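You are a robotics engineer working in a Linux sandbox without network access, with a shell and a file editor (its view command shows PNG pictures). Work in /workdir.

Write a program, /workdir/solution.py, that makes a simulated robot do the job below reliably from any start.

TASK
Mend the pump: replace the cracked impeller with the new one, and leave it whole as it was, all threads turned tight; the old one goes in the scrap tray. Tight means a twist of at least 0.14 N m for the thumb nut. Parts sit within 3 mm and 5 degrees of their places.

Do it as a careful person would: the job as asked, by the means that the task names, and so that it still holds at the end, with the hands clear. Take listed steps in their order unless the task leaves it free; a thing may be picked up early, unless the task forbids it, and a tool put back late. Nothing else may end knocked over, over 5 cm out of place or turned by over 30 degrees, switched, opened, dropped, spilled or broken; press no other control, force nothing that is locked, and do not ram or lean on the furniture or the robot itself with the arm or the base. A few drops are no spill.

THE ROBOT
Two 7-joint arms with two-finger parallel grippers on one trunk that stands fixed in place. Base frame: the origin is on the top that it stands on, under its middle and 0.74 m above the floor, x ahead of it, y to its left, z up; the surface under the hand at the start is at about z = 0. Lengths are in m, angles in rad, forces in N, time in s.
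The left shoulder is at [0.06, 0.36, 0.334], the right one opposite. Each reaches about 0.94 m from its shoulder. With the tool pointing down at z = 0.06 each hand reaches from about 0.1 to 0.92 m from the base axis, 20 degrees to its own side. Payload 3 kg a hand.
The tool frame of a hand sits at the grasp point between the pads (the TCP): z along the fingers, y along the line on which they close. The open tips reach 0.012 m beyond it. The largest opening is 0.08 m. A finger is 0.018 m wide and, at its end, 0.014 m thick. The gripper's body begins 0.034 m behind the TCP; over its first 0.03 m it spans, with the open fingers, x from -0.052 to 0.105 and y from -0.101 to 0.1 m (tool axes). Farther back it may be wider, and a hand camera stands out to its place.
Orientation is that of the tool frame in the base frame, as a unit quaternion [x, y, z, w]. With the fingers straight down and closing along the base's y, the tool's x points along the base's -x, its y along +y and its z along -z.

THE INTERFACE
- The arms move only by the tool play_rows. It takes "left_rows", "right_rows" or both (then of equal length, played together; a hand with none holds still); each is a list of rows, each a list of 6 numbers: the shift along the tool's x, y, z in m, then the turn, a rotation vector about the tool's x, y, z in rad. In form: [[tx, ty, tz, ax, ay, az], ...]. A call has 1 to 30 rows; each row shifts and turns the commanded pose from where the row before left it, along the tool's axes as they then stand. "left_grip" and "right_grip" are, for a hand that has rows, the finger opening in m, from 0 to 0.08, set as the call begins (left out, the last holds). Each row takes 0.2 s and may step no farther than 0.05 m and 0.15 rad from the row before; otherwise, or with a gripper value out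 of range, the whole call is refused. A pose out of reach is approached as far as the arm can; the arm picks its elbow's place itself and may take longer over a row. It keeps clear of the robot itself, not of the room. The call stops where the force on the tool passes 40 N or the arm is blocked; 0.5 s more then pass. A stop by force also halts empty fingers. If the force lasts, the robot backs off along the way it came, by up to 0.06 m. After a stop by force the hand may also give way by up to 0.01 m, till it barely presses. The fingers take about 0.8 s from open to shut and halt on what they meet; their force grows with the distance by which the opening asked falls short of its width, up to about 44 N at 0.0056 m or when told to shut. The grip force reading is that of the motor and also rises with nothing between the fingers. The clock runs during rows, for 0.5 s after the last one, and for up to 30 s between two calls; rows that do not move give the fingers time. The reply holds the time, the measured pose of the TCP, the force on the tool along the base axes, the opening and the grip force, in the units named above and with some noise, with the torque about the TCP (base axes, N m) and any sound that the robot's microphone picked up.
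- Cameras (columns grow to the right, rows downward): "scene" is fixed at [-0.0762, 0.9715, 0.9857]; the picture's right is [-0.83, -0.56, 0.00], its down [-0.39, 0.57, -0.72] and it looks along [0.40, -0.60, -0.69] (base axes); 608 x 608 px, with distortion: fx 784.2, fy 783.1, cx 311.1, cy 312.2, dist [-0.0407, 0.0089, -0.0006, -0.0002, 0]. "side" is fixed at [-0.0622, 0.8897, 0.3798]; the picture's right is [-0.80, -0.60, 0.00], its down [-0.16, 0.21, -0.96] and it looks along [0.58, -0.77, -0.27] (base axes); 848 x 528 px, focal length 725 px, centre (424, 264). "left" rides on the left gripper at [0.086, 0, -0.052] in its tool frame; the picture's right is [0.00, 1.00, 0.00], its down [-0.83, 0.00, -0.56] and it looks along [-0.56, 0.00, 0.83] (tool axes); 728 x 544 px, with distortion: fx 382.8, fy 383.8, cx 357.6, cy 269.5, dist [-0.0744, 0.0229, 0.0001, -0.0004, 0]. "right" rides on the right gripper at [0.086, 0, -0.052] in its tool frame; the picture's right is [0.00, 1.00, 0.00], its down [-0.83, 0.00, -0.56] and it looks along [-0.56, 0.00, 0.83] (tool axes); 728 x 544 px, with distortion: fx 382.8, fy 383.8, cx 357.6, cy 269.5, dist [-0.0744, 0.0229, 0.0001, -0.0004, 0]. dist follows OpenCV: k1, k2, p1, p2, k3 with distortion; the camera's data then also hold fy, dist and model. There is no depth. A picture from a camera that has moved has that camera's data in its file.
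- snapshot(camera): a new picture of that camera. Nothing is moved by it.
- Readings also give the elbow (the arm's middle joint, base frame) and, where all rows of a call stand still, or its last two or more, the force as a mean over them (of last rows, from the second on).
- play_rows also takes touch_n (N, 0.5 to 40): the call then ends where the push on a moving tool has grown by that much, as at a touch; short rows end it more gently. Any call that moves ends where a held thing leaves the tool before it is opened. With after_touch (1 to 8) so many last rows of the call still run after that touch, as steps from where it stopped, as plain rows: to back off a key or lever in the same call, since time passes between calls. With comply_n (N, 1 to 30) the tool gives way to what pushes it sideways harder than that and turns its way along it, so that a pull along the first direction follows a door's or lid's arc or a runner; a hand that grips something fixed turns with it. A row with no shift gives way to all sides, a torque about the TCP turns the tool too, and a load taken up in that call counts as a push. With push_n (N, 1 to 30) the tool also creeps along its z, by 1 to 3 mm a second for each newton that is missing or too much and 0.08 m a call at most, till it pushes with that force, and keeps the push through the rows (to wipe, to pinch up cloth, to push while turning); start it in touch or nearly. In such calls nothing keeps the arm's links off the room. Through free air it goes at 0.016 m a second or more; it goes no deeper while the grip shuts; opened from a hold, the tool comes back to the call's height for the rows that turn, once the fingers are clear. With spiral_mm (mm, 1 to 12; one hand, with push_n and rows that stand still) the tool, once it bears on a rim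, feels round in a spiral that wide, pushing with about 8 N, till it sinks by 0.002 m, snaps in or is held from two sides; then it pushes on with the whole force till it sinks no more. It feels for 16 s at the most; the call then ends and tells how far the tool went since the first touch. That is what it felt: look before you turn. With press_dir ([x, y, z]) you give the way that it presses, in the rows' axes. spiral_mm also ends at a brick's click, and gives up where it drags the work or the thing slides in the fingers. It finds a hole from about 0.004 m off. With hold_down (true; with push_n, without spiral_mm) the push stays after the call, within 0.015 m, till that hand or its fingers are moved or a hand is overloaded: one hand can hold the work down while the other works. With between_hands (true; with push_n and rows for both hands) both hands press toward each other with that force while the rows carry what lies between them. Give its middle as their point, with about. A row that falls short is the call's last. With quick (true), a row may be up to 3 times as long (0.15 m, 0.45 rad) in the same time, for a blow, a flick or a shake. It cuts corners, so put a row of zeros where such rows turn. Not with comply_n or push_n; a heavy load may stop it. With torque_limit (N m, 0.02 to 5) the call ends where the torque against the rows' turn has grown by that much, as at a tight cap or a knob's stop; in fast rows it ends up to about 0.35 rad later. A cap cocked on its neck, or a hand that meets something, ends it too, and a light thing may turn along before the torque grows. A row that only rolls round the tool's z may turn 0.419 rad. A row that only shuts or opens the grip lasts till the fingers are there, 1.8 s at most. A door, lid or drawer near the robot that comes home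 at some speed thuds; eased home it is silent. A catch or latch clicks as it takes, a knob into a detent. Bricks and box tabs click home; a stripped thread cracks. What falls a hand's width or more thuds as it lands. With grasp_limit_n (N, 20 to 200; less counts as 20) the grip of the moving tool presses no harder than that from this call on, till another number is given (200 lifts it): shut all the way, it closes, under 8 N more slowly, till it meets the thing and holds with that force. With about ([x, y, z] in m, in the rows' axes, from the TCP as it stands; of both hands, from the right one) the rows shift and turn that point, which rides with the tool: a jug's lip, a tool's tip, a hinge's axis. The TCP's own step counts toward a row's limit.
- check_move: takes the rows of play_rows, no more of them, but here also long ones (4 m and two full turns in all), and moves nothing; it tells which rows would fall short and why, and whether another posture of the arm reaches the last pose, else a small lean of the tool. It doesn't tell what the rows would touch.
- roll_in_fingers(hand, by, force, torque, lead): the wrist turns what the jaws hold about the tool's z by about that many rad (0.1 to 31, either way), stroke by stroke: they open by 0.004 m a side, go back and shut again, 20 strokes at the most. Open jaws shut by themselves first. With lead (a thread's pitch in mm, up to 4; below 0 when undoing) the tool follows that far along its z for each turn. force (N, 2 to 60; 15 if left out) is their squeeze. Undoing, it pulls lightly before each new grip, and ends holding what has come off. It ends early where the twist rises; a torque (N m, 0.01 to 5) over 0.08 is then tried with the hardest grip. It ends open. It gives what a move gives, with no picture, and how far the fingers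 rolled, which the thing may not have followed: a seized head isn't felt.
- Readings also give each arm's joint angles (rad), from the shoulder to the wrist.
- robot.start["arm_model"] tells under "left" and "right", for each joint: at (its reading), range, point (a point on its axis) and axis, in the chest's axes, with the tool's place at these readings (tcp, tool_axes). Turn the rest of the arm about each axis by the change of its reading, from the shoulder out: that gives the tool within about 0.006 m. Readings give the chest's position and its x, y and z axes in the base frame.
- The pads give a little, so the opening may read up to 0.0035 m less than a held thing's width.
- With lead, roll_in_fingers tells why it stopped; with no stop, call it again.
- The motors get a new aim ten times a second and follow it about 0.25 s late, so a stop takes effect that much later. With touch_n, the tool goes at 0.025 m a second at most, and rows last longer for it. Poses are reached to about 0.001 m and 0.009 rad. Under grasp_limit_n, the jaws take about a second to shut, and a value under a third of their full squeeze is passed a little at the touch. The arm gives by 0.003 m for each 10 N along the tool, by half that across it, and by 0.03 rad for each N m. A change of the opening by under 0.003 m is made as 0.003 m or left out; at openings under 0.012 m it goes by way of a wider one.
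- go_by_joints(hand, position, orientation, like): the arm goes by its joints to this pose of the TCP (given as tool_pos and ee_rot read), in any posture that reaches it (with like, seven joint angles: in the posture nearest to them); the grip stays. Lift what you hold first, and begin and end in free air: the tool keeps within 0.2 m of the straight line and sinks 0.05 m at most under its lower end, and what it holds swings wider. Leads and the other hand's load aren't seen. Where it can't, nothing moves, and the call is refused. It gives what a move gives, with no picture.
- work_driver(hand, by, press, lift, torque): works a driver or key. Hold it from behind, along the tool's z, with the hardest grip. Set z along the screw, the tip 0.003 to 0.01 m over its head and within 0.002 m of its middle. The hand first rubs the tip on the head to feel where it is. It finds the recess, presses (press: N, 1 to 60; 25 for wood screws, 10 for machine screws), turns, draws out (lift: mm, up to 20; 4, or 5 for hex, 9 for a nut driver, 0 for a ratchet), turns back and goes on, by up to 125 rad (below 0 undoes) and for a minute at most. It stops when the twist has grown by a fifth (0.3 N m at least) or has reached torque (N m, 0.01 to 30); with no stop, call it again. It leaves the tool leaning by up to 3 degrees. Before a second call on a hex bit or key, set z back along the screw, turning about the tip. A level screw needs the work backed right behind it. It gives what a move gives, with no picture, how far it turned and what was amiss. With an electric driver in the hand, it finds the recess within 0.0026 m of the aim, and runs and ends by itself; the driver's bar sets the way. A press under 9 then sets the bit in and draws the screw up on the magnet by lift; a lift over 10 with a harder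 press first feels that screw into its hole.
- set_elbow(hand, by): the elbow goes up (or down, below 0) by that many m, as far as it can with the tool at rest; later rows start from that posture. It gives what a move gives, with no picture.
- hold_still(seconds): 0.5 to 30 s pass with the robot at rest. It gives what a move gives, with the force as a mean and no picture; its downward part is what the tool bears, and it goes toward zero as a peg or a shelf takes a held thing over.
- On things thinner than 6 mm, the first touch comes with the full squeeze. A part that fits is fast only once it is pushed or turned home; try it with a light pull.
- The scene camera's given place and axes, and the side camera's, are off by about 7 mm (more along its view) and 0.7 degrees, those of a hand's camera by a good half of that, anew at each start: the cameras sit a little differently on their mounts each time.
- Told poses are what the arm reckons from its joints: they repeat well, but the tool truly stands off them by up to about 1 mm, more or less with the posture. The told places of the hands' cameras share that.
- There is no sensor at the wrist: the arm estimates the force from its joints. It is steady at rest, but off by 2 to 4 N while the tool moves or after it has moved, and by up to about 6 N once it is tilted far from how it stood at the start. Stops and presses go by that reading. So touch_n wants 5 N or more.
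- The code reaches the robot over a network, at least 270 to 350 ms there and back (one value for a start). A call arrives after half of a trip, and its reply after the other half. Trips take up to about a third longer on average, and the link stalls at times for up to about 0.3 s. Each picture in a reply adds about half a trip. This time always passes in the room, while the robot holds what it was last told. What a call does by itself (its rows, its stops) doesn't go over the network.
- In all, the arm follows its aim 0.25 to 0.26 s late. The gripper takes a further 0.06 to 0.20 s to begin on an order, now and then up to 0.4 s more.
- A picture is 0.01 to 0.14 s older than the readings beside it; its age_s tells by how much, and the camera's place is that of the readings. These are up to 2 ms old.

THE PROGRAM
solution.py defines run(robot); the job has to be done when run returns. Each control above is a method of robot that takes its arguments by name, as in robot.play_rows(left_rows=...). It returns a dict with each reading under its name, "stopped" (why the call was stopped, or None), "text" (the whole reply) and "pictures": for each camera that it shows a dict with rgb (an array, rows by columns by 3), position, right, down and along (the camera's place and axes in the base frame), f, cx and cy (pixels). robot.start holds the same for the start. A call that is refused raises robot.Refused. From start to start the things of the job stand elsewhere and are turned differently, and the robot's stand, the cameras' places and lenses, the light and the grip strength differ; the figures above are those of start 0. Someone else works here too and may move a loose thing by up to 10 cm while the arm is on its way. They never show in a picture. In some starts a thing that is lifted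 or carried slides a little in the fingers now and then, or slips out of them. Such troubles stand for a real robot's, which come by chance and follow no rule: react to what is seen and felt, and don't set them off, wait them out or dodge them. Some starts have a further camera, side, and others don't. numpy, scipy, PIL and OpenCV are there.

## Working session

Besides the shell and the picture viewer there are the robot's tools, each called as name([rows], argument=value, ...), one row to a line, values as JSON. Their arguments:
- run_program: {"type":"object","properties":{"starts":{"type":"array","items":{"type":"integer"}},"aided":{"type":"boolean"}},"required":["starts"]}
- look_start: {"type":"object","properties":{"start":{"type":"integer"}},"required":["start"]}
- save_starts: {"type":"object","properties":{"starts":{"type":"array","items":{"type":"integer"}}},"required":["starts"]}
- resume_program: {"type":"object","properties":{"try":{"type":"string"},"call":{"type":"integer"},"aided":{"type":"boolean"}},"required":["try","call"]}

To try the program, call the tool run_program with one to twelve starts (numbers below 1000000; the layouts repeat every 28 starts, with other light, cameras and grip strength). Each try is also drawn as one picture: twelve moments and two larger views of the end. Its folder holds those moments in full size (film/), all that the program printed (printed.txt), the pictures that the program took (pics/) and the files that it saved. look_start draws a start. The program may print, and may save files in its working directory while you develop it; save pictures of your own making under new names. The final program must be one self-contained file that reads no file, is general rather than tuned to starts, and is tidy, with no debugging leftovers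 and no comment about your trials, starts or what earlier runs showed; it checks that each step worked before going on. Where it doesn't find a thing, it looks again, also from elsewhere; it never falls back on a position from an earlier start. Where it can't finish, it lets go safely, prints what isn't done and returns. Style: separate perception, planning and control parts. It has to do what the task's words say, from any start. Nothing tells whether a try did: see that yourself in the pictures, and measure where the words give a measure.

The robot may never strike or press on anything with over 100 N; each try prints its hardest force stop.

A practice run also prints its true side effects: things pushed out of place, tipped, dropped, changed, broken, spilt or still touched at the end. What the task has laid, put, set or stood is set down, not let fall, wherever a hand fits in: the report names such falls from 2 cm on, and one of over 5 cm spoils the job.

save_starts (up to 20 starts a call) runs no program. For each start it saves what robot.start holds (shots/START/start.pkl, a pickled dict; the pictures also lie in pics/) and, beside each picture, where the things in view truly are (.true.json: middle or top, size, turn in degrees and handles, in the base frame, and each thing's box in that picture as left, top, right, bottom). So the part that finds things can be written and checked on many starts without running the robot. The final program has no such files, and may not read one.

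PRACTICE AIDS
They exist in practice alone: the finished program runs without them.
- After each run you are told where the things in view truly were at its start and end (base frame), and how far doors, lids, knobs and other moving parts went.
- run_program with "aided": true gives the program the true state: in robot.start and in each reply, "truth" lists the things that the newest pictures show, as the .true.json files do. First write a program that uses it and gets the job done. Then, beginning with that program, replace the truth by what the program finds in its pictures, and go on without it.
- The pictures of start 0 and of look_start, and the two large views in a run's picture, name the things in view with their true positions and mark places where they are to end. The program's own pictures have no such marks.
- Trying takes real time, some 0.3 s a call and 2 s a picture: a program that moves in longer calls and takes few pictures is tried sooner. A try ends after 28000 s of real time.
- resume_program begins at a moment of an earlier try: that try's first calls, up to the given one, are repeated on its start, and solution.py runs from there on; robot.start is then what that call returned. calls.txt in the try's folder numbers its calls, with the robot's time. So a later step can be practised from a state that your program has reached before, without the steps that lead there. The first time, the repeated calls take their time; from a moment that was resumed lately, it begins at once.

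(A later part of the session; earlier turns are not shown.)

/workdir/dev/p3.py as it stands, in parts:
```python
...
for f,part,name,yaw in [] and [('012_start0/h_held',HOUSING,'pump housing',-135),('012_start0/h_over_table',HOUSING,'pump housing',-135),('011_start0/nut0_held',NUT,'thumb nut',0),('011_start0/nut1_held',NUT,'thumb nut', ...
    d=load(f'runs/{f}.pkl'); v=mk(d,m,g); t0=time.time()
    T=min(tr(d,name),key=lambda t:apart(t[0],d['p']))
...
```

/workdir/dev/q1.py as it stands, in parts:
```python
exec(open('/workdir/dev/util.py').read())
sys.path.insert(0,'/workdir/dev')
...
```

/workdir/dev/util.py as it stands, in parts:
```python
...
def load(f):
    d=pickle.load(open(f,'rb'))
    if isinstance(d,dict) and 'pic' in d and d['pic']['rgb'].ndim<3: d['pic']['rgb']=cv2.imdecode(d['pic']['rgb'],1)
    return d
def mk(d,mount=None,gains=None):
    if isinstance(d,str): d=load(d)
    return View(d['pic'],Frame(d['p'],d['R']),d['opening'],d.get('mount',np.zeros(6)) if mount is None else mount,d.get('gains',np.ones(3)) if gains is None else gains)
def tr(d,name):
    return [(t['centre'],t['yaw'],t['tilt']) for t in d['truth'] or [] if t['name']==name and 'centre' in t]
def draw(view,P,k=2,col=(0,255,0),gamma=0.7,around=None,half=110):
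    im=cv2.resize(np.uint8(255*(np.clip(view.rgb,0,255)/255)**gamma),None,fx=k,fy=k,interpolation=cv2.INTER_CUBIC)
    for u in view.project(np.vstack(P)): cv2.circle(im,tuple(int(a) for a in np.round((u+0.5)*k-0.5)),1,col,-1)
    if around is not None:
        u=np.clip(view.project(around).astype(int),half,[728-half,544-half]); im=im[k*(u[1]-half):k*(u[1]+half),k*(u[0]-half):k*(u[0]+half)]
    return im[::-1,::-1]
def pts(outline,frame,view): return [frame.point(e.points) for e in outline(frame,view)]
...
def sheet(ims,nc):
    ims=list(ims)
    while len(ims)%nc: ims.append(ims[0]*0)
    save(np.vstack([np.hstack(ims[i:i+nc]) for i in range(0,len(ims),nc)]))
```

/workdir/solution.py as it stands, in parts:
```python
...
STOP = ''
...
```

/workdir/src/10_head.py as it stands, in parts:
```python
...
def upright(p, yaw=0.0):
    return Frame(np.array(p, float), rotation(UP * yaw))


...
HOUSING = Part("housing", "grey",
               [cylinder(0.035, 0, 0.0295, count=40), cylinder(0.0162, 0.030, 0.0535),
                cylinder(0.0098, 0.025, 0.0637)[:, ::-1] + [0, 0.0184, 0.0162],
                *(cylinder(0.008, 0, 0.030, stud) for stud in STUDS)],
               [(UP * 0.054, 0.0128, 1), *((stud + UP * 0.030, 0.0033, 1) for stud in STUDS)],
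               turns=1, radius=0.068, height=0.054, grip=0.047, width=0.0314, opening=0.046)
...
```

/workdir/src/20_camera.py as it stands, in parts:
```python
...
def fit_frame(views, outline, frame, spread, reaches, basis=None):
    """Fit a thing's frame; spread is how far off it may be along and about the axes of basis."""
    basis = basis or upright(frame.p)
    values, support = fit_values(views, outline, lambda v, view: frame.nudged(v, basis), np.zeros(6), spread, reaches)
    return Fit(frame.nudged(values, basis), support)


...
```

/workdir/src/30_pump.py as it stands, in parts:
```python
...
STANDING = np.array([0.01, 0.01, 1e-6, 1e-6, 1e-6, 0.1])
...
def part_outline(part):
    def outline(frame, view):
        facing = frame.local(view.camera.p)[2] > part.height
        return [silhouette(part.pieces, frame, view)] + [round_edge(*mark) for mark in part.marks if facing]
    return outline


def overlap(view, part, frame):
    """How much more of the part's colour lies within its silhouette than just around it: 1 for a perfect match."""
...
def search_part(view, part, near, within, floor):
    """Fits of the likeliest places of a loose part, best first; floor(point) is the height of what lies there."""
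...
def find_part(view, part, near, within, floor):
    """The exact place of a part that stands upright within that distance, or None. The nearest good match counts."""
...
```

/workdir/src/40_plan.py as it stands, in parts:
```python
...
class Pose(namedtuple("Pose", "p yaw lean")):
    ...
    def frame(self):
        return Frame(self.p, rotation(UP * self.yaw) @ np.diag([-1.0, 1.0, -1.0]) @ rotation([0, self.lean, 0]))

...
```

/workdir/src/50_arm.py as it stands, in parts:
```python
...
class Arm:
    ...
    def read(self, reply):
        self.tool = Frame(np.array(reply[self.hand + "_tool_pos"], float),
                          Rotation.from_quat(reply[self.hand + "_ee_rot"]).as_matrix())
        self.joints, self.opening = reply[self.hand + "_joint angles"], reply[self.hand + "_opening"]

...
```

run_program(starts=[17,2,9], aided=true)

```text
start 17: the program ran to its end; ended at 587 s after 259 calls; force stops 0; side effects: dp cracked is still touched; picture: runs/020_start17/film.png
truly, at the start (base frame, m): pump jig middle [0.175, -0.14, 0.047], turned -79.0 degrees; pump housing middle [0.186, -0.146, 0.081], turned -79.0 degrees; new impeller middle [0.261, 0.191, 0.015], turned -82.0 degrees; thumb nut middle [0.22, -0.131, 0.091], turned -79.0 degrees; thumb nut middle [0.145, -0.106, 0.091], turned -79.0 degrees; thumb nut middle [0.16, -0.184, 0.091], turned -79.0 degrees; scrap top [0.349, -0.338, 0.004], turned -87.0 degrees; pump leaflet middle [0.513, -0.013, 0.133], turned -85.0 degrees; scrap tray middle [0.349, -0.338, 0.01], turned -87.0 degrees
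truly, at the end (base frame, m): pump jig middle [0.177, -0.14, 0.047], turned -78.0 degrees; pump housing middle [0.306, -0.122, 0.027], turned -175.0 degrees; new impeller middle [0.261, 0.191, 0.015], turned -82.0 degrees; thumb nut middle [0.253, -0.022, 0.007], turned -29.0 degrees; thumb nut middle [0.202, 0.008, 0.007], turned -86.0 degrees; thumb nut middle [0.253, 0.028, 0.007], turned -67.0 degrees; cracked impeller middle [0.3, 0.62, 0.382], turned 47.0 degrees; scrap top [0.349, -0.338, 0.004], turned -87.0 degrees; scrap tray middle [0.349, -0.338, 0.01], turned -87.0 degrees
put the cracked impeller in the scrap tray: a move was refused: it found no way there; nothing moved
put the cracked impeller in the scrap tray: a move was refused: it found no way there; nothing moved
put the cracked impeller in the scrap tray: a move was refused: it found no way there; nothing moved
put the cracked impeller in the scrap tray: a move was refused: it found no way there; nothing moved
put the cracked impeller in the scrap tray: a move was refused: it found no way there; nothing moved
put the cracked impeller in the scrap tray: a move was refused: it found no way there; nothing moved
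put the cracked impeller in the scrap tray: a move was refused: it found no way there; nothing moved
put the cracked impeller in the scrap tray: a move was refused: it found no way there; nothing moved
let go: a move was refused: it found no way there; nothing moved
let go: a move was refused: it found no way there; nothing moved
let go: a move was refused: it found no way there; nothing moved
Not done: put the cracked impeller in the scrap tray; fit the new impeller; put the housing back; screw on thumb nut 1; screw on thumb nut 2; screw on thumb nut 3; tighten thumb nut 1; tighten thumb nut 2; tighten thumb nut 3; check the pump; draw the hands clear

start 2: the program ran to its end; ended at 672 s after 277 calls; force stops 0; side effects: none; picture: runs/020_start2/film.png
truly, at the start (base frame, m): pump jig middle [0.231, 0.074, 0.047], turned -114.0 degrees; pump housing middle [0.237, 0.063, 0.081], turned -114.0 degrees; new impeller middle [0.285, 0.402, 0.015], turned -122.0 degrees; thumb nut middle [0.273, 0.056, 0.091], turned -114.0 degrees; thumb nut middle [0.226, 0.12, 0.091], turned -114.0 degrees; thumb nut middle [0.194, 0.047, 0.091], turned -114.0 degrees; scrap top [0.298, -0.138, 0.004], turned -96.0 degrees; pump leaflet middle [0.502, 0.168, 0.133], turned -90.0 degrees; yellow t-shirt middle [0.275, 0.614, 0.035], its own corners (two of the hem, then the upper outer ends) [[0.28, 0.694, 0.002], [0.298, 0.618, 0.001], [0.177, 0.597, 0.001], [0.348, 0.674, 0.003]], the middle of its top edge [0.222, 0.522, 0.002], 17% lying open; spares tray middle [0.275, 0.367, 0.01], turned -122.0 degrees; scrap tray middle [0.298, -0.138, 0.01], turned -96.0 degrees
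truly, at the end (base frame, m): pump jig middle [0.231, 0.074, 0.047], turned -115.0 degrees; pump housing middle [0.101, 0.165, 0.027], turned 149.0 degrees; new impeller middle [0.285, 0.402, 0.015], turned -122.0 degrees; thumb nut middle [0.183, -0.062, 0.007], turned -159.0 degrees; thumb nut middle [0.302, 0.207, 0.007], turned 68.0 degrees; thumb nut middle [0.232, 0.229, 0.007], turned 165.0 degrees; scrap top [0.298, -0.138, 0.004], turned -96.0 degrees; yellow t-shirt middle [0.275, 0.614, 0.035], its own corners (two of the hem, then the upper outer ends) [[0.28, 0.694, 0.002], [0.298, 0.618, 0.001], [0.177, 0.597, 0.001], [0.348, 0.674, 0.003]], the middle of its top edge [0.222, 0.522, 0.002], 17% lying open
fit the new impeller: there is no free way for the hand
fit the new impeller: there is no free way for the hand
fit the new impeller: there is no free way for the hand
fit the new impeller: there is no free way for the hand
fit the new impeller: there is no free way for the hand
fit the new impeller: there is no free way for the hand
fit the new impeller: there is no free way for the hand
fit the new impeller: there is no free way for the hand
Not done: fit the new impeller; put the housing back; screw on thumb nut 1; screw on thumb nut 2; screw on thumb nut 3; tighten thumb nut 1; tighten thumb nut 2; tighten thumb nut 3; check the pump; draw the hands clear

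start 9: the program ran to its end; ended at 1556 s after 710 calls; force stops 0; side effects: none; picture: runs/020_start9/film.png
truly, at the start (base frame, m): pump jig middle [0.256, -0.041, 0.047], turned -104.0 degrees; pump housing middle [0.264, -0.051, 0.081], turned -104.0 degrees; new impeller middle [0.423, 0.304, 0.015], turned -86.0 degrees; thumb nut middle [0.301, -0.053, 0.091], turned -104.0 degrees; thumb nut middle [0.244, 0.003, 0.091], turned -104.0 degrees; thumb nut middle [0.224, -0.074, 0.091], turned -104.0 degrees; scrap top [0.388, -0.297, 0.004], turned -86.0 degrees; scrap tray middle [0.388, -0.297, 0.01], turned -86.0 degrees; pump leaflet middle [0.588, -0.046, 0.133], turned -90.0 degrees; spares tray middle [0.435, 0.27, 0.01], turned -86.0 degrees
truly, at the end (base frame, m): pump jig middle [0.254, -0.04, 0.047], turned -105.0 degrees; pump housing middle [0.26, -0.029, 0.081], turned 15.0 degrees; new impeller middle [0.254, -0.04, 0.068], turned 134.0 degrees; thumb nut middle [0.299, -0.052, 0.091], turned 158.0 degrees; thumb nut middle [0.242, 0.004, 0.091], turned -49.0 degrees; thumb nut middle [0.222, -0.073, 0.091], turned -42.0 degrees; cracked impeller middle [0.386, -0.297, 0.015], turned -151.0 degrees; scrap top [0.388, -0.297, 0.004], turned -86.0 degrees; yellow t-shirt middle [0.375, 0.514, 0.035], its own corners (two of the hem, then the upper outer ends) [[0.38, 0.594, 0.002], [0.398, 0.518, 0.001], [0.277, 0.497, 0.001], [0.448, 0.574, 0.003]], the middle of its top edge [0.322, 0.422, 0.002], 17% lying open; scrap tray middle [0.388, -0.297, 0.01], turned -86.0 degrees
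fit the new impeller: the new impeller doesn't go into its place
fit the new impeller: the new impeller doesn't go into its place
fit the new impeller: the new impeller doesn't go into its place
The pump is mended.
```

```bash
cd /workdir; tail -n +12 runs/020_start9/note.txt | cut -c1-150
```

```text
== take off thumb nut 1 call 23 t 44.3
   26 refine_pump  [ 0.2558 -0.0409 -0.    ] yaw -104.2 tilt 0.0
   81 shows_ground wood True
   85 find_part thumb nut [0.1642 0.0606 0.    ] yaw -0.0 tilt 0.0
== take off thumb nut 2 call 85 t 209.9
   89 refine_pump  [ 0.2566 -0.0414 -0.    ] yaw -103.9 tilt 0.0
   144 shows_ground wood True
   148 find_part thumb nut [ 0.182  -0.1598 -0.    ] yaw -0.0 tilt 0.0
== take off thumb nut 3 call 148 t 361.9
   152 refine_pump  [ 0.2552 -0.0403 -0.    ] yaw -103.4 tilt 0.0
   207 shows_ground wood True
   211 find_part thumb nut [ 0.3727  0.041  -0.    ] yaw 0.0 tilt 0.0
== take off the housing call 211 t 513.7
   215 refine_pump  [ 0.2551 -0.0401 -0.    ] yaw -103.6 tilt 0.0
   224 shows_ground wood True
   228 find_part housing [ 0.392  -0.0786  0.    ] yaw 132.1 tilt 0.0
== put the cracked impeller in the scrap tray call 228 t 552.3
   233 refine_pump  [ 0.2559 -0.0404 -0.    ] yaw -103.6 tilt 0.0
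   242 shows_ground red True
   246 find_part cracked impeller [ 0.3867 -0.2976  0.004 ] yaw 28.8 tilt 0.0
== fit the new impeller call 246 t 592.6
   249 search_tray blue [0.4355 0.2705 0.    ] yaw 94.0 tilt 0.0
   249 find_part new impeller [0.4221 0.3048 0.004 ] yaw 4.3 tilt 0.0
   253 find_part new impeller [0.4222 0.3048 0.004 ] yaw 4.2 tilt 0.0
   260 refine_pump  [ 0.2549 -0.0401 -0.    ] yaw -103.6 tilt 0.0
   260 refine_held new impeller [-0.001   0.0001  0.026 ] yaw -84.7 tilt 178.1 s=0.72
SETBACK call 294 the new impeller doesn't go into its place
   299 shows_ground wood True
   303 find_part new impeller [ 0.1312 -0.1193 -0.    ] yaw 22.9 tilt 0.0
   306 find_part new impeller [ 0.1312 -0.1189 -0.    ] yaw 23.0 tilt 0.0
   314 refine_pump  [ 0.2551 -0.0402 -0.    ] yaw -103.6 tilt 0.0
   314 refine_held new impeller [ 0.0004 -0.      0.0235] yaw 3.5 tilt 179.0 s=0.70
SETBACK call 348 the new impeller doesn't go into its place
   353 shows_ground wood True
   357 find_part new impeller [ 0.1316 -0.1191 -0.    ] yaw 24.6 tilt 0.0
   360 find_part new impeller [ 0.1316 -0.1192 -0.    ] yaw 24.5 tilt 0.0
   368 refine_pump  [ 0.2548 -0.0404 -0.    ] yaw -103.6 tilt 0.0
   368 refine_held new impeller [-0.0012 -0.0001  0.0254] yaw 52.2 tilt 179.2 s=0.76
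SETBACK call 402 the new impeller doesn't go into its place
   407 shows_ground wood True
   411 find_part new impeller [ 0.1309 -0.1189 -0.    ] yaw 27.1 tilt 0.0
   414 find_part new impeller [ 0.1308 -0.1187 -0.    ] yaw 27.2 tilt 0.0
   422 refine_pump  [ 0.2551 -0.0404 -0.    ] yaw -103.6 tilt 0.0
   422 refine_held new impeller [-0.0003  0.0001  0.0244] yaw -26.5 tilt 179.1 s=0.68
== put the housing back call 430 t 925.2
   435 find_part housing [ 0.3932 -0.0795  0.    ] yaw 12.4 tilt 0.0
   443 refine_pump  [ 0.2562 -0.0404 -0.    ] yaw -103.6 tilt 0.0
   443 refine_held housing [-0.0008  0.0002  0.0468] yaw 70.0 tilt 179.8 s=0.71
== screw on thumb nut 1 call 451 t 968.1
   455 find_part thumb nut [ 0.1652  0.0607 -0.    ] yaw -0.0 tilt 0.0
   462 refine_pump  [ 0.2554 -0.0407 -0.    ] yaw -103.7 tilt 0.0
== screw on thumb nut 2 call 517 t 1127.3
   522 find_part thumb nut [ 0.1818 -0.1596 -0.    ] yaw 0.0 tilt 0.0
   529 refine_pump  [ 0.2554 -0.041  -0.    ] yaw -103.7 tilt 0.0
== screw on thumb nut 3 call 576 t 1268.7
   581 find_part thumb nut [ 0.3723  0.0408 -0.    ] yaw 0.0 tilt 0.0
   588 refine_pump  [ 0.2554 -0.0396 -0.    ] yaw -104.2 tilt 0.0
== tighten thumb nut 1 call 649 t 1440.8
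   654 refine_pump  [ 0.2545 -0.0404 -0.    ] yaw -104.6 tilt 0.0
== tighten thumb nut 2 call 668 t 1474.0
   671 refine_pump  [ 0.2547 -0.0403 -0.    ] yaw -103.9 tilt 0.0
== tighten thumb nut 3 call 691 t 1521.1
   694 refine_pump  [ 0.2543 -0.04   -0.    ] yaw -104.8 tilt 0.0
== check the pump call 706 t 1546.9
   709 search_pump  [ 0.2538 -0.0405  0.    ] yaw -105.0 tilt 0.0
== draw the hands clear call 709 t 1550.2
```

```bash
cd /workdir; cat > dev/lg.py <<'E'
import pickle,sys,numpy as np
np.set_printoptions(precision=4,suppress=True,linewidth=250)
def show(run,a,b,name=None,only=None):
    for e in pickle.load(open(f'/workdir/runs/{run}/log.pkl','rb')):
        if not a<=e['n']<=b: continue
        r=e['r']; st='>'.join(e['stack'][-2:])
        if only and only not in '>'.join(e['stack']): continue
        if e['name']=='snapshot': o='look '+st
        else:
            h=e['hand']; p=np.array(r[h+'_tool_pos'])
            o='%s %s %s e%s y%.2f l%.2f F%s Mz%.2f op%.4f'%(h[0],'J' if e['name']=='go_by_joints' else e['stack'][-1] if e['stack'][-1]!='slide' else e['stack'][-2],p,np.round((p-e['cmd'])*1e3,1),e['goal'][1],e['goal'][2],np.array(r[h+'_contact_force']),r[h+'_moment'][2],r[h+'_opening'])
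            if r['stopped']: o+=' STOP' if 'asked' in r['stopped'] else ' STOP '+r['stopped'][:90]
            x=[l for l in r['text'].split('\n') if not l.startswith(('left_','right_','chest','time_s','truth','left joints','right joints','stopped'))]
            if x: o+=' '+'|'.join(x)[:100]
        if name:
            t=[t for t in r.get('truth',[]) if name in t['name'] and 'centre' in t]
            if t and e['name']!='snapshot': t=sorted(t,key=lambda t:np.linalg.norm(np.array(t['centre'])-p))[:1]
            o+=''.join(' T%s %d %d'%(t['centre'],t['yaw'],t['tilt']) for t in t)
        print(e['n'],o)
if __name__=='__main__': show(sys.argv[1],int(sys.argv[2]),int(sys.argv[3]),*sys.argv[4:])
E
echo
```

```text
(no output)
```

```bash
cd /workdir; python dev/lg.py 020_start9 246 272 "new imp" | cut -c1-200; echo ...; python dev/lg.py 020_start9 414 451 "new imp" | cut -c1-200
```

```text
246 look scrap_impeller>set_down T[0.423, 0.304, 0.015] -86 0
247 r J [ 0.4498 -0.3503  0.4202] e[-0.1 -0.3  0.2] y0.03 l0.00 F[-0.8 -0.2 -0.2] Mz-0.07 op0.0258 T[0.423, 0.304, 0.015] -86 0
248 l J [0.4877 0.2582 0.1522] e[-0.1 -0.1 -0.1] y-0.23 l0.45 F[-0.4  2.2  1.9] Mz0.20 op0.0462 T[0.423, 0.304, 0.015] -86 0
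249 look locate>views_around T[0.423, 0.304, 0.015] -86 0
250 l grip [0.4877 0.2588 0.1524] e[-0.1  0.5  0.1] y-0.23 l0.45 F[-0.5  2.3  1.6] Mz0.13 op0.0262 T[0.423, 0.304, 0.015] -86 0
251 l J [0.4222 0.3046 0.1136] e[ 0.1 -0.2 -0.6] y1.42 l0.00 F[-0.4  1.5  1.5] Mz0.17 op0.0262 T[0.423, 0.304, 0.015] -86 0
252 l lower [0.4218 0.3046 0.0688] e[-0.3 -0.2 -0.4] y1.42 l0.00 F[-0.7  2.5  1.5] Mz0.20 op0.0262 T[0.423, 0.304, 0.015] -86 0
253 look bring>pick_up T[0.423, 0.304, 0.015] -86 0
254 l pick_up [0.4217 0.3045 0.069 ] e[-0.5 -0.3 -0.2] y1.42 l0.00 F[-0.7  2.3  1.4] Mz0.20 op0.0262 T[0.423, 0.304, 0.015] -86 0
255 l lower [0.4222 0.3045 0.0292] e[ 0.  -0.3  0. ] y1.42 l0.00 F[-1.6  1.4  1.9] Mz0.09 op0.0262 T[0.423, 0.304, 0.015] -86 0
256 l grip [0.4221 0.3045 0.0293] e[-0.1 -0.3  0.1] y1.42 l0.00 F[-1.7  1.4  2.1] Mz0.09 op0.0126 T[0.422, 0.304, 0.015] -86 1
257 l rise [0.4221 0.3045 0.0592] e[-0.1 -0.3  0. ] y1.42 l0.00 F[-1.5  0.7  1.4] Mz-0.01 op0.0126 T[0.422, 0.304, 0.045] -86 1
258 l travel [0.4215 0.3045 0.1343] e[-0.7 -0.3  0.1] y1.42 l0.00 F[-0.9  1.8  0.7] Mz0.17 op0.0126 T[0.422, 0.304, 0.119] -86 1
259 l J [ 0.2554 -0.0403  0.1342] e[-0.4 -0.2 -0.1] y-1.12 l0.00 F[-0.7  2.   1.6] Mz-0.01 op0.0126 T[0.255, -0.04, 0.12] 129 0
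260 look bring>hover T[0.255, -0.04, 0.12] 129 0
261 l feel_in [ 0.2541 -0.0402  0.1342] e[-0.6 -0.2 -0.1] y-1.12 l0.03 F[-0.8  1.4  1.9] Mz0.10 op0.0126 T[0.254, -0.04, 0.119] 129 2
262 l lower [ 0.2549 -0.0404  0.0966] e[ 0.2 -0.4 -0.4] y-1.12 l0.03 F[-1.3  1.2  1.2] Mz0.17 op0.0126 T[0.255, -0.04, 0.082] 129 2
263 l feel_in [ 0.2545 -0.0399  0.0966] e[-0.1 -0.3 -0.4] y-1.12 l0.03 F[-1.7  0.9  1.1] Mz0.22 op0.0126 T[0.254, -0.039, 0.082] 129 2
264 l lower [ 0.2549 -0.0407  0.0912] e[ 0.3 -1.1  0. ] y-1.12 l0.03 F[0.7 0.8 1.1] Mz0.16 op0.0126 STOP T[0.255, -0.04, 0.077] 130 1
265 l feel_in [ 0.2539 -0.0387  0.0977] e[-0.3 -0.3  0.7] y-1.12 l0.03 F[-0.9  1.8  1. ] Mz0.15 op0.0126 T[0.254, -0.039, 0.083] 130 1
266 l lower [ 0.2539 -0.0389  0.0932] e[-0.3 -0.5  0. ] y-1.12 l0.03 F[-0.8  1.8  1.8] Mz0.12 op0.0126 STOP T[0.254, -0.039, 0.078] 130 1
267 l feel_in [ 0.2556 -0.0395  0.0968] e[-0.2 -0.5 -0.2] y-1.12 l0.03 F[-1.2  0.6  1.8] Mz-0.10 op0.0126 T[0.255, -0.039, 0.082] 130 1
268 l lower [ 0.2558 -0.0404  0.0916] e[ 0.  -1.4  0. ] y-1.12 l0.03 F[-1.   1.5  1.2] Mz0.05 op0.0126 STOP T[0.256, -0.04, 0.077] 130 1
269 l feel_in [ 0.2553 -0.038   0.0975] e[ 0.3 -0.1  0.5] y-1.12 l0.03 F[-0.3  1.3  1.1] Mz-0.15 op0.0126 T[0.255, -0.038, 0.083] 130 1
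270 l lower [ 0.2556 -0.0395  0.0923] e[ 0.6 -1.6  0. ] y-1.12 l0.03 F[-0.5  1.   1.1] Mz0.07 op0.0126 STOP T[0.255, -0.039, 0.078] 130 1
271 l feel_in [ 0.2539 -0.0388  0.0971] e[ 0.5 -0.1  0.1] y-1.12 l0.03 F[-0.4  1.7  1.9] Mz0.12 op0.0126 T[0.254, -0.039, 0.082] 130 1
272 l lower [ 0.2542 -0.0397  0.0928] e[ 0.8 -1.   0. ] y-1.12 l0.03 F[-0.6  0.2  1.4] Mz0.17 op0.0126 STOP T[0.254, -0.04, 0.078] 130 1
...
414 look bring>pick_up T[0.131, -0.119, 0.011] -153 0
415 l pick_up [ 0.1312 -0.1188  0.0652] e[ 0.4 -0.1  0. ] y0.15 l0.00 F[-0.5  1.4  0.5] Mz0.02 op0.0258 T[0.131, -0.119, 0.011] -153 0
416 l lower [ 0.1308 -0.1185  0.0253] e[-0.   0.2  0.1] y0.15 l0.00 F[-0.8  1.1  1.5] Mz0.30 op0.0258 T[0.131, -0.119, 0.011] -153 0
417 l grip [ 0.1308 -0.1185  0.0254] e[-0.   0.2  0.2] y0.15 l0.00 F[-1.2  0.9  2.2] Mz0.25 op0.0129 T[0.131, -0.118, 0.011] -153 1
418 l rise [ 0.131  -0.119   0.0553] e[ 0.2 -0.3  0.1] y0.15 l0.00 F[-0.7  1.6  0.4] Mz0.08 op0.0129 T[0.131, -0.119, 0.041] -153 1
419 l travel [ 0.1305 -0.1189  0.145 ] e[-0.3 -0.2 -0.2] y0.15 l0.00 F[-1.5  0.9  1. ] Mz0.02 op0.0129 T[0.131, -0.119, 0.13] -153 1
420 l J [ 0.2548 -0.0404  0.1451] e[-0.1 -0.1 -0.1] y-1.12 l0.00 F[-0.3  1.8  1.4] Mz0.29 op0.0129 T[0.255, -0.041, 0.131] 135 1
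421 l lower [ 0.2549 -0.0403  0.1341] e[-0.   0.  -0.3] y-1.12 l0.00 F[-0.9  0.5  1.9] Mz0.15 op0.0129 T[0.255, -0.041, 0.12] 135 1
422 look bring>hover T[0.255, -0.041, 0.12] 135 1
423 l feel_in [ 0.2549 -0.0403  0.1341] e[-0.1  0.2 -0.3] y-1.12 l0.01 F[-0.7  0.2  1.9] Mz0.14 op0.0129 T[0.255, -0.041, 0.12] 135 1
424 l lower [ 0.2551 -0.0404  0.0949] e[ 0.1  0.1 -0.5] y-1.12 l0.01 F[-0.4  1.2  1.2] Mz0.06 op0.0129 T[0.255, -0.041, 0.08] 135 1
425 l feel_in [ 0.2551 -0.0404  0.0951] e[ 0.2  0.2 -0.3] y-1.12 l0.01 F[-0.3  1.2  1.1] Mz0.06 op0.0129 T[0.255, -0.041, 0.08] 135 1
426 l lower [ 0.2548 -0.04    0.0835] e[-0.1  0.6  0. ] y-1.12 l0.01 F[0.1 0.6 2.7] Mz0.11 op0.0129 STOP T[0.255, -0.041, 0.069] 135 1
427 l lower [ 0.255  -0.0401  0.0822] e[0.1 0.5 0. ] y-1.12 l0.01 F[-0.1  2.1 -0.9] Mz0.07 op0.0129 STOP heard: snap T[0.255, -0.041, 0.068] 135 0
428 l grip [ 0.2548 -0.04    0.0834] e[-0.1  0.6  1.2] y-1.12 l0.01 F[-0.8  1.3  0.5] Mz0.07 op0.0258 T[0.255, -0.041, 0.068] 135 0
429 l rise [ 0.2547 -0.04    0.1177] e[-0.2  0.6  0.5] y-1.12 l0.01 F[-0.5  1.7  1.1] Mz0.12 op0.0258 T[0.255, -0.041, 0.068] 135 0
430 look _run_code>fit_impeller T[0.255, -0.041, 0.068] 135 0
431 l travel [ 0.2544 -0.0398  0.133 ] e[-0.5  0.8  0.8] y-1.12 l0.01 F[-2.1  0.5  0.2] Mz0.01 op0.0258 T[0.255, -0.041, 0.068] 135 0
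432 l J [0.2996 0.6198 0.3999] e[-0.3 -0.2 -0.1] y0.83 l0.00 F[-0.6  2.3  1.4] Mz0.06 op0.0258 T[0.255, -0.041, 0.068] 135 0
433 r grip [ 0.4498 -0.3499  0.4198] e[-0.1  0.1 -0.2] y0.03 l0.00 F[-0.3  0.   0.4] Mz-0.06 op0.0459 T[0.255, -0.041, 0.068] 135 0
434 r J [ 0.392  -0.0785  0.087 ] e[ 0.   0.1 -0. ] y2.27 l0.00 F[-0.1  0.5 -0.1] Mz-0.16 op0.0459 T[0.255, -0.041, 0.068] 135 0
435 look bring>pick_up T[0.255, -0.041, 0.068] 135 0
436 r pick_up [ 0.3932 -0.0797  0.0868] e[-0.  -0.2 -0.2] y2.27 l0.00 F[0.  0.9 0.2] Mz-0.12 op0.0459 T[0.255, -0.041, 0.068] 135 0
437 r lower [ 0.3936 -0.0795  0.047 ] e[ 0.4 -0.  -0. ] y2.27 l0.00 F[ 0.  -0.1  0.9] Mz-0.10 op0.0459 T[0.255, -0.041, 0.068] 135 0
438 r grip [ 0.3935 -0.0795  0.047 ] e[ 0.3 -0.  -0. ] y2.27 l0.00 F[ 0.  -0.2  0.8] Mz-0.11 op0.0313 T[0.255, -0.041, 0.068] 135 0
439 r rise [ 0.3931 -0.0793  0.0766] e[-0.1  0.2 -0.4] y2.27 l0.00 F[-0.2  0.4 -2.2] Mz-0.13 op0.0313 T[0.255, -0.041, 0.068] 135 0
440 r travel [ 0.3932 -0.0796  0.1667] e[-0.  -0.1 -0.3] y2.27 l0.00 F[ 0.4  0.  -2. ] Mz0.05 op0.0313 T[0.255, -0.041, 0.068] 135 0
441 r J [ 0.2551 -0.0406  0.1669] e[ 0.2  0.2 -0.1] y0.25 l0.00 F[ 1.3  0.  -1.2] Mz0.07 op0.0313 T[0.255, -0.041, 0.068] 135 0
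442 r lower [ 0.2545 -0.0409  0.1572] e[-0.4 -0.1  0.2] y0.25 l0.00 F[-0.4  1.5 -0.6] Mz0.09 op0.0313 T[0.255, -0.041, 0.068] 135 0
443 look bring>hover T[0.255, -0.041, 0.068] 135 0
444 r feel_in [ 0.2558 -0.041   0.1567] e[ 0.3 -0.2 -0.3] y0.25 l0.00 F[-0.1  1.3 -0.4] Mz0.04 op0.0313 T[0.255, -0.041, 0.068] 135 0
445 r lower [ 0.2558 -0.0412  0.1429] e[ 0.3 -0.4  0.1] y0.25 l0.00 F[0.3 1.6 0.4] Mz0.18 op0.0313 T[0.255, -0.041, 0.068] 135 0
446 r feel_in [ 0.2551 -0.0405  0.1428] e[-0.1 -0.1 -0. ] y0.25 l0.00 F[-0.2  1.4 -0.1] Mz0.16 op0.0313 T[0.255, -0.041, 0.068] 135 0
447 r lower [ 0.2548 -0.0403  0.125 ] e[-0.4  0.1  0.2] y0.25 l0.00 F[0.7 1.6 0.6] Mz0.00 op0.0313 T[0.255, -0.041, 0.068] 135 0
448 r lower [ 0.2556 -0.0402  0.1007] e[0.4 0.2 0. ] y0.25 l0.00 F[-0.7  1.5  0.2] Mz0.09 op0.0313 STOP T[0.255, -0.041, 0.068] 135 0
449 r grip [ 0.2556 -0.0402  0.1007] e[0.4 0.2 0. ] y0.25 l0.00 F[-0.7  1.3  0.4] Mz0.09 op0.0462 T[0.255, -0.041, 0.068] 135 0
450 r rise [ 0.255  -0.0405  0.1356] e[-0.2 -0.1 -0.1] y0.25 l0.00 F[ 0.1  0.7 -1. ] Mz-0.20 op0.0462 T[0.255, -0.041, 0.068] 135 0
451 look _run_code>fit_housing T[0.255, -0.041, 0.068] 135 0
```

```bash
cd /workdir; cat > /tmp/t.py <<'E'
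import pickle,numpy as np
from scipy.spatial.transform import Rotation as R
L=pickle.load(open('/workdir/runs/020_start9/log.pkl','rb'))
prev=None
for e in L:
    if e['name']=='play_rows' and 'feel_in' in e['stack'] and e['n']<430:
        r=e['r']; p=np.array(r['left_tool_pos']); M=R.from_quat(r['left_ee_rot']).as_matrix()
        foot=p+M[:,2]*0.0252-[.2549,-.0402,.068]
        t={t['name']:t for t in r['truth'] if 'centre' in t}
        if r['stopped']: print(e['n'],'from',np.round(prev[:2]*1e3,1),'to',np.round(foot*1e3,1),'toolz',np.round(M[:2,2],3),t['new impeller']['tilt'],t['pump jig']['centre'][:2],t['pump jig']['yaw'],r['left_contact_force'],r['left_opening'])
        prev=foot
E
python /tmp/t.py
```

```text
264 from [-0.7  1. ] to [-0.4  0.3 -2. ] toolz [-0.014  0.03 ] 1 [0.255, -0.041] -104.0 [0.7, 0.8, 1.1] 0.0126
266 from [-1.3  2.2] to [-1.3  2.   0. ] toolz [-0.013  0.029] 1 [0.255, -0.041] -104.0 [-0.8, 1.8, 1.8] 0.0126
268 from [0.4 1.4] to [ 0.6  0.5 -1.6] toolz [-0.013  0.029] 1 [0.255, -0.041] -104.0 [-1.0, 1.5, 1.2] 0.0126
270 from [0.1 2.9] to [ 0.4  1.4 -0.9] toolz [-0.013  0.029] 1 [0.255, -0.041] -104.0 [-0.5, 1.0, 1.1] 0.0126
272 from [-1.3  2.1] to [-1.   1.2 -0.4] toolz [-0.013  0.029] 1 [0.255, -0.041] -104.0 [-0.6, 0.2, 1.4] 0.0126
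274 from [-3.   0.2] to [-2.5 -0.1  0.1] toolz [-0.013  0.029] 1 [0.255, -0.041] -104.0 [-1.1, 2.2, 0.9] 0.0126
276 from [-0.9 -0.3] to [-0.6 -0.4 -1.1] toolz [-0.013  0.029] 1 [0.255, -0.041] -104.0 [-0.9, 2.3, 2.3] 0.0126
278 from [-0.4  3. ] to [-0.2  2.7  0. ] toolz [-0.013  0.029] 1 [0.255, -0.041] -104.0 [-0.8, 1.3, 2.0] 0.0126
280 from [-2.4  0.9] to [-2.1  0.5  0. ] toolz [-0.013  0.029] 1 [0.255, -0.041] -104.0 [-1.7, 1.7, 1.5] 0.0126
282 from [ 0.8 -0.6] to [ 0.9 -1.  -1.2] toolz [-0.013  0.029] 0 [0.255, -0.041] -104.0 [0.1, 1.5, 2.6] 0.0126
284 from [2.1 1.5] to [2.3 1.6 0.2] toolz [-0.013  0.029] 0 [0.255, -0.041] -104.0 [-0.5, 0.9, 2.1] 0.0126
286 from [-2.9  2.2] to [-2.5  1.9 -0.2] toolz [-0.013  0.029] 1 [0.255, -0.041] -104.0 [-2.1, 1.7, 2.0] 0.0126
288 from [-1.9 -1.3] to [-1.7 -1.3 -0.3] toolz [-0.013  0.029] 1 [0.255, -0.041] -104.0 [-0.4, 2.0, 1.8] 0.0126
290 from [0.4 2.4] to [ 0.5  2.  -0.1] toolz [-0.013  0.029] 1 [0.255, -0.041] -104.0 [-1.3, 0.1, 1.8] 0.0126
292 from [1.5 0.4] to [ 1.9 -0.4 -1. ] toolz [-0.013  0.029] 1 [0.255, -0.041] -104.0 [-1.6, 1.5, 1.7] 0.0126
294 from [-1.5  4.1] to [-1.5  3.9 -0.1] toolz [-0.013  0.029] 1 [0.255, -0.041] -104.0 [-0.9, 2.1, 2.5] 0.0126
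318 from [ 0.1 -0.2] to [ 0.   0.  -2.1] toolz [ 0.009 -0.02 ] 1 [0.255, -0.041] -104.0 [-0.8, 0.8, 1.6] 0.0126
320 from [ 0.9 -1.1] to [ 1.4 -2.1 -0.1] toolz [ 0.009 -0.02 ] 1 [0.255, -0.041] -104.0 [-0.9, 1.5, 2.8] 0.0126
322 from [ 0.3 -0.4] to [ 0.5 -0.6 -2.3] toolz [ 0.009 -0.02 ] 0 [0.255, -0.041] -104.0 [-0.5, 1.3, 2.4] 0.0126
324 from [1.6 0.2] to [ 1.5  0.3 -1.2] toolz [ 0.009 -0.02 ] 1 [0.255, -0.041] -104.0 [-1.7, 1.0, 2.2] 0.0126
326 from [ 0.1 -1.1] to [ 0.7 -1.8 -1.4] toolz [ 0.009 -0.02 ] 1 [0.255, -0.041] -104.0 [-1.2, 1.5, 2.7] 0.0126
328 from [-2.1 -0.7] to [-1.5 -1.5 -0.2] toolz [ 0.009 -0.02 ] 2 [0.255, -0.041] -104.0 [-0.9, 1.4, 2.0] 0.0126
330 from [-0.6 -0.9] to [-0.4 -0.9 -1.2] toolz [ 0.009 -0.02 ] 2 [0.255, -0.041] -104.0 [-0.8, 1.1, 2.3] 0.0126
332 from [ 2.1 -0.5] to [ 1.6 -1.  -1.8] toolz [ 0.01  -0.018] 2 [0.255, -0.041] -104.0 [-1.7, 1.3, 0.1] 0.0126
334 from [0.2 1.6] to [ 0.5  1.5 -0.5] toolz [ 0.01  -0.018] 2 [0.255, -0.041] -104.0 [-2.2, 0.1, 1.6] 0.0126
336 from [-1.3  0.2] to [-1.3  0.6 -0.3] toolz [ 0.009 -0.02 ] 2 [0.255, -0.041] -104.0 [-1.1, 0.3, 1.4] 0.0126
338 from [-0.4 -2.8] to [-0.4 -2.7 -0.6] toolz [ 0.01  -0.018] 3 [0.255, -0.041] -104.0 [-1.5, 1.2, 1.1] 0.0126
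340 from [ 3.6 -0.4] to [ 3.5 -0.8 -0.5] toolz [ 0.009 -0.02 ] 3 [0.255, -0.041] -104.0 [-1.1, 0.5, 0.9] 0.0126
342 from [2.2 0.7] to [ 2.3  0.6 -0.3] toolz [ 0.008 -0.017] 3 [0.255, -0.041] -104.0 [-1.8, 1.9, -0.2] 0.0126
344 from [-1.9 -0.1] to [-1.9 -0.3 -0.3] toolz [ 0.009 -0.02 ] 3 [0.255, -0.041] -104.0 [-1.6, 4.4, 6.2] 0.0126
346 from [1.8 2. ] to [ 1.7  1.7 -0.5] toolz [ 0.01  -0.018] 3 [0.255, -0.041] -104.0 [-0.2, 1.7, 1.9] 0.0126
348 from [ 2.8 -1.5] to [ 3.1 -1.7 -0.8] toolz [ 0.01  -0.018] 3 [0.255, -0.041] -104.0 [-1.9, 1.8, 0.9] 0.0126
372 from [-0.5  1. ] to [-0.3  0.6 -1.5] toolz [-0.006  0.009] 0 [0.255, -0.041] -104.0 [-0.8, 1.5, 1.3] 0.0126
374 from [-1.2  2. ] to [-0.7  1.5 -0.7] toolz [-0.006  0.009] 0 [0.255, -0.041] -104.0 [-1.5, 1.3, 1.9] 0.0126
376 from [-2.7  0.3] to [-2.6  0.4  0.4] toolz [-0.006  0.009] 1 [0.255, -0.041] -104.0 [-2.1, 0.8, 1.3] 0.0126
378 from [-0.8  0.2] to [-0.9  0.  -0.8] toolz [-0.006  0.009] 0 [0.255, -0.041] -104.0 [-0.5, 1.3, 2.1] 0.0126
380 from [1.  1.5] to [ 0.6  1.2 -1. ] toolz [-0.006  0.009] 0 [0.255, -0.041] -104.0 [-2.3, 0.1, 1.3] 0.0122
382 from [0.6 0.1] to [ 0.7 -0.4 -1. ] toolz [-0.006  0.009] 1 [0.255, -0.041] -104.0 [-1.2, 0.5, 1.2] 0.0122
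384 from [-1.2  1.9] to [-1.6  1.5  0.4] toolz [-0.006  0.009] 1 [0.255, -0.041] -104.0 [0.5, 2.1, 2.3] 0.0122
386 from [0.  2.8] to [0.1 2.5 0.4] toolz [-0.008  0.01 ] 1 [0.255, -0.041] -104.0 [-0.9, 1.0, 1.8] 0.0122
388 from [-0.6 -0.7] to [-0.6 -0.7 -0.6] toolz [-0.006  0.009] 1 [0.255, -0.041] -104.0 [-0.4, 1.7, 1.5] 0.0129
390 from [-2.2  2.8] to [-2.3  2.6  0.6] toolz [-0.008  0.01 ] 1 [0.255, -0.041] -104.0 [-2.1, 1.7, 0.7] 0.0129
392 from [-1.6 -0.9] to [-1.4 -0.7 -0.3] toolz [-0.006  0.009] 2 [0.255, -0.041] -104.0 [-1.1, 1.5, 1.0] 0.0129
394 from [1.3 1.2] to [ 0.8  0.8 -0.9] toolz [-0.006  0.009] 2 [0.255, -0.041] -104.0 [-0.5, 0.9, 2.2] 0.0129
396 from [-0.7  3.1] to [-0.6  3.1  0.5] toolz [-0.006  0.009] 2 [0.255, -0.041] -104.0 [-0.7, 1.7, 1.0] 0.0129
398 from [1.8 2.4] to [1.6 1.9 0.3] toolz [-0.007  0.011] 2 [0.255, -0.041] -104.0 [-2.6, 1.7, 2.3] 0.0129
400 from [-0.3 -1.6] to [-0.1 -1.6 -0.3] toolz [-0.006  0.009] 2 [0.255, -0.041] -104.0 [0.2, 0.6, 2.8] 0.0129
402 from [2.4 0.1] to [ 2.2 -0.1 -0.5] toolz [-0.006  0.009] 2 [0.255, -0.041] -104.0 [-0.3, 2.3, 2.1] 0.0129
426 from [0. 0.] to [-0.3  0.4 -9.7] toolz [-0.007  0.007] 1 [0.255, -0.041] -104.0 [0.1, 0.6, 2.7] 0.0129
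```

```bash
cd /workdir; cat > /tmp/t.py <<'E'
exec(open('/workdir/dev/util.py').read())
ims=[]
for f in ('020_start9/v0228','020_start9/v0435'):
    d=load(f'runs/{f}.pkl'); v=mk(d); T=tr(d,'pump housing')[0]; print(T)
    fits=search_part(v,HOUSING,np.array([.392,-.0786,0]),0.015,lambda p:0.0)
    print([(np.round(x.frame.p,3),round(np.degrees(x.frame.yaw)),round(x.support,2)) for x in fits])
    fr=find_part(v,HOUSING,np.array([.392,-.0786,0]),0.015,lambda p:0.0)
    for k in range(3):
        g=fit_frame([v],part_outline(HOUSING),upright(fr.p,fr.yaw+k*2.094),STANDING,(5,3,2,2)); print('  ',round(np.degrees(g.frame.yaw)),round(g.support,2),round(overlap(v,HOUSING,g.frame),2))
    ims.append(draw(v,pts(part_outline(HOUSING),fr,v),k=1,gamma=0.8))
    ims.append(np.repeat(np.uint8(v.cues['grey']*(v.cues['seen']*.7+.3)*255)[::-1,::-1,None],3,2))
sheet(ims,2)
E
python /tmp/t.py
```

```text
([0.38, -0.079, 0.027], 132.0, 0)
[(array([ 0.392, -0.079,  0.   ]), -108, 0.79)]
   -108 0.81 0.8
   12 0.77 0.78
   132 0.89 0.96
([0.38, -0.079, 0.027], 132.0, 0)
[(array([ 0.393, -0.079,  0.   ]), 13, 0.79)]
   12 0.67 0.79
   132 0.76 0.95
   -108 0.68 0.76
```

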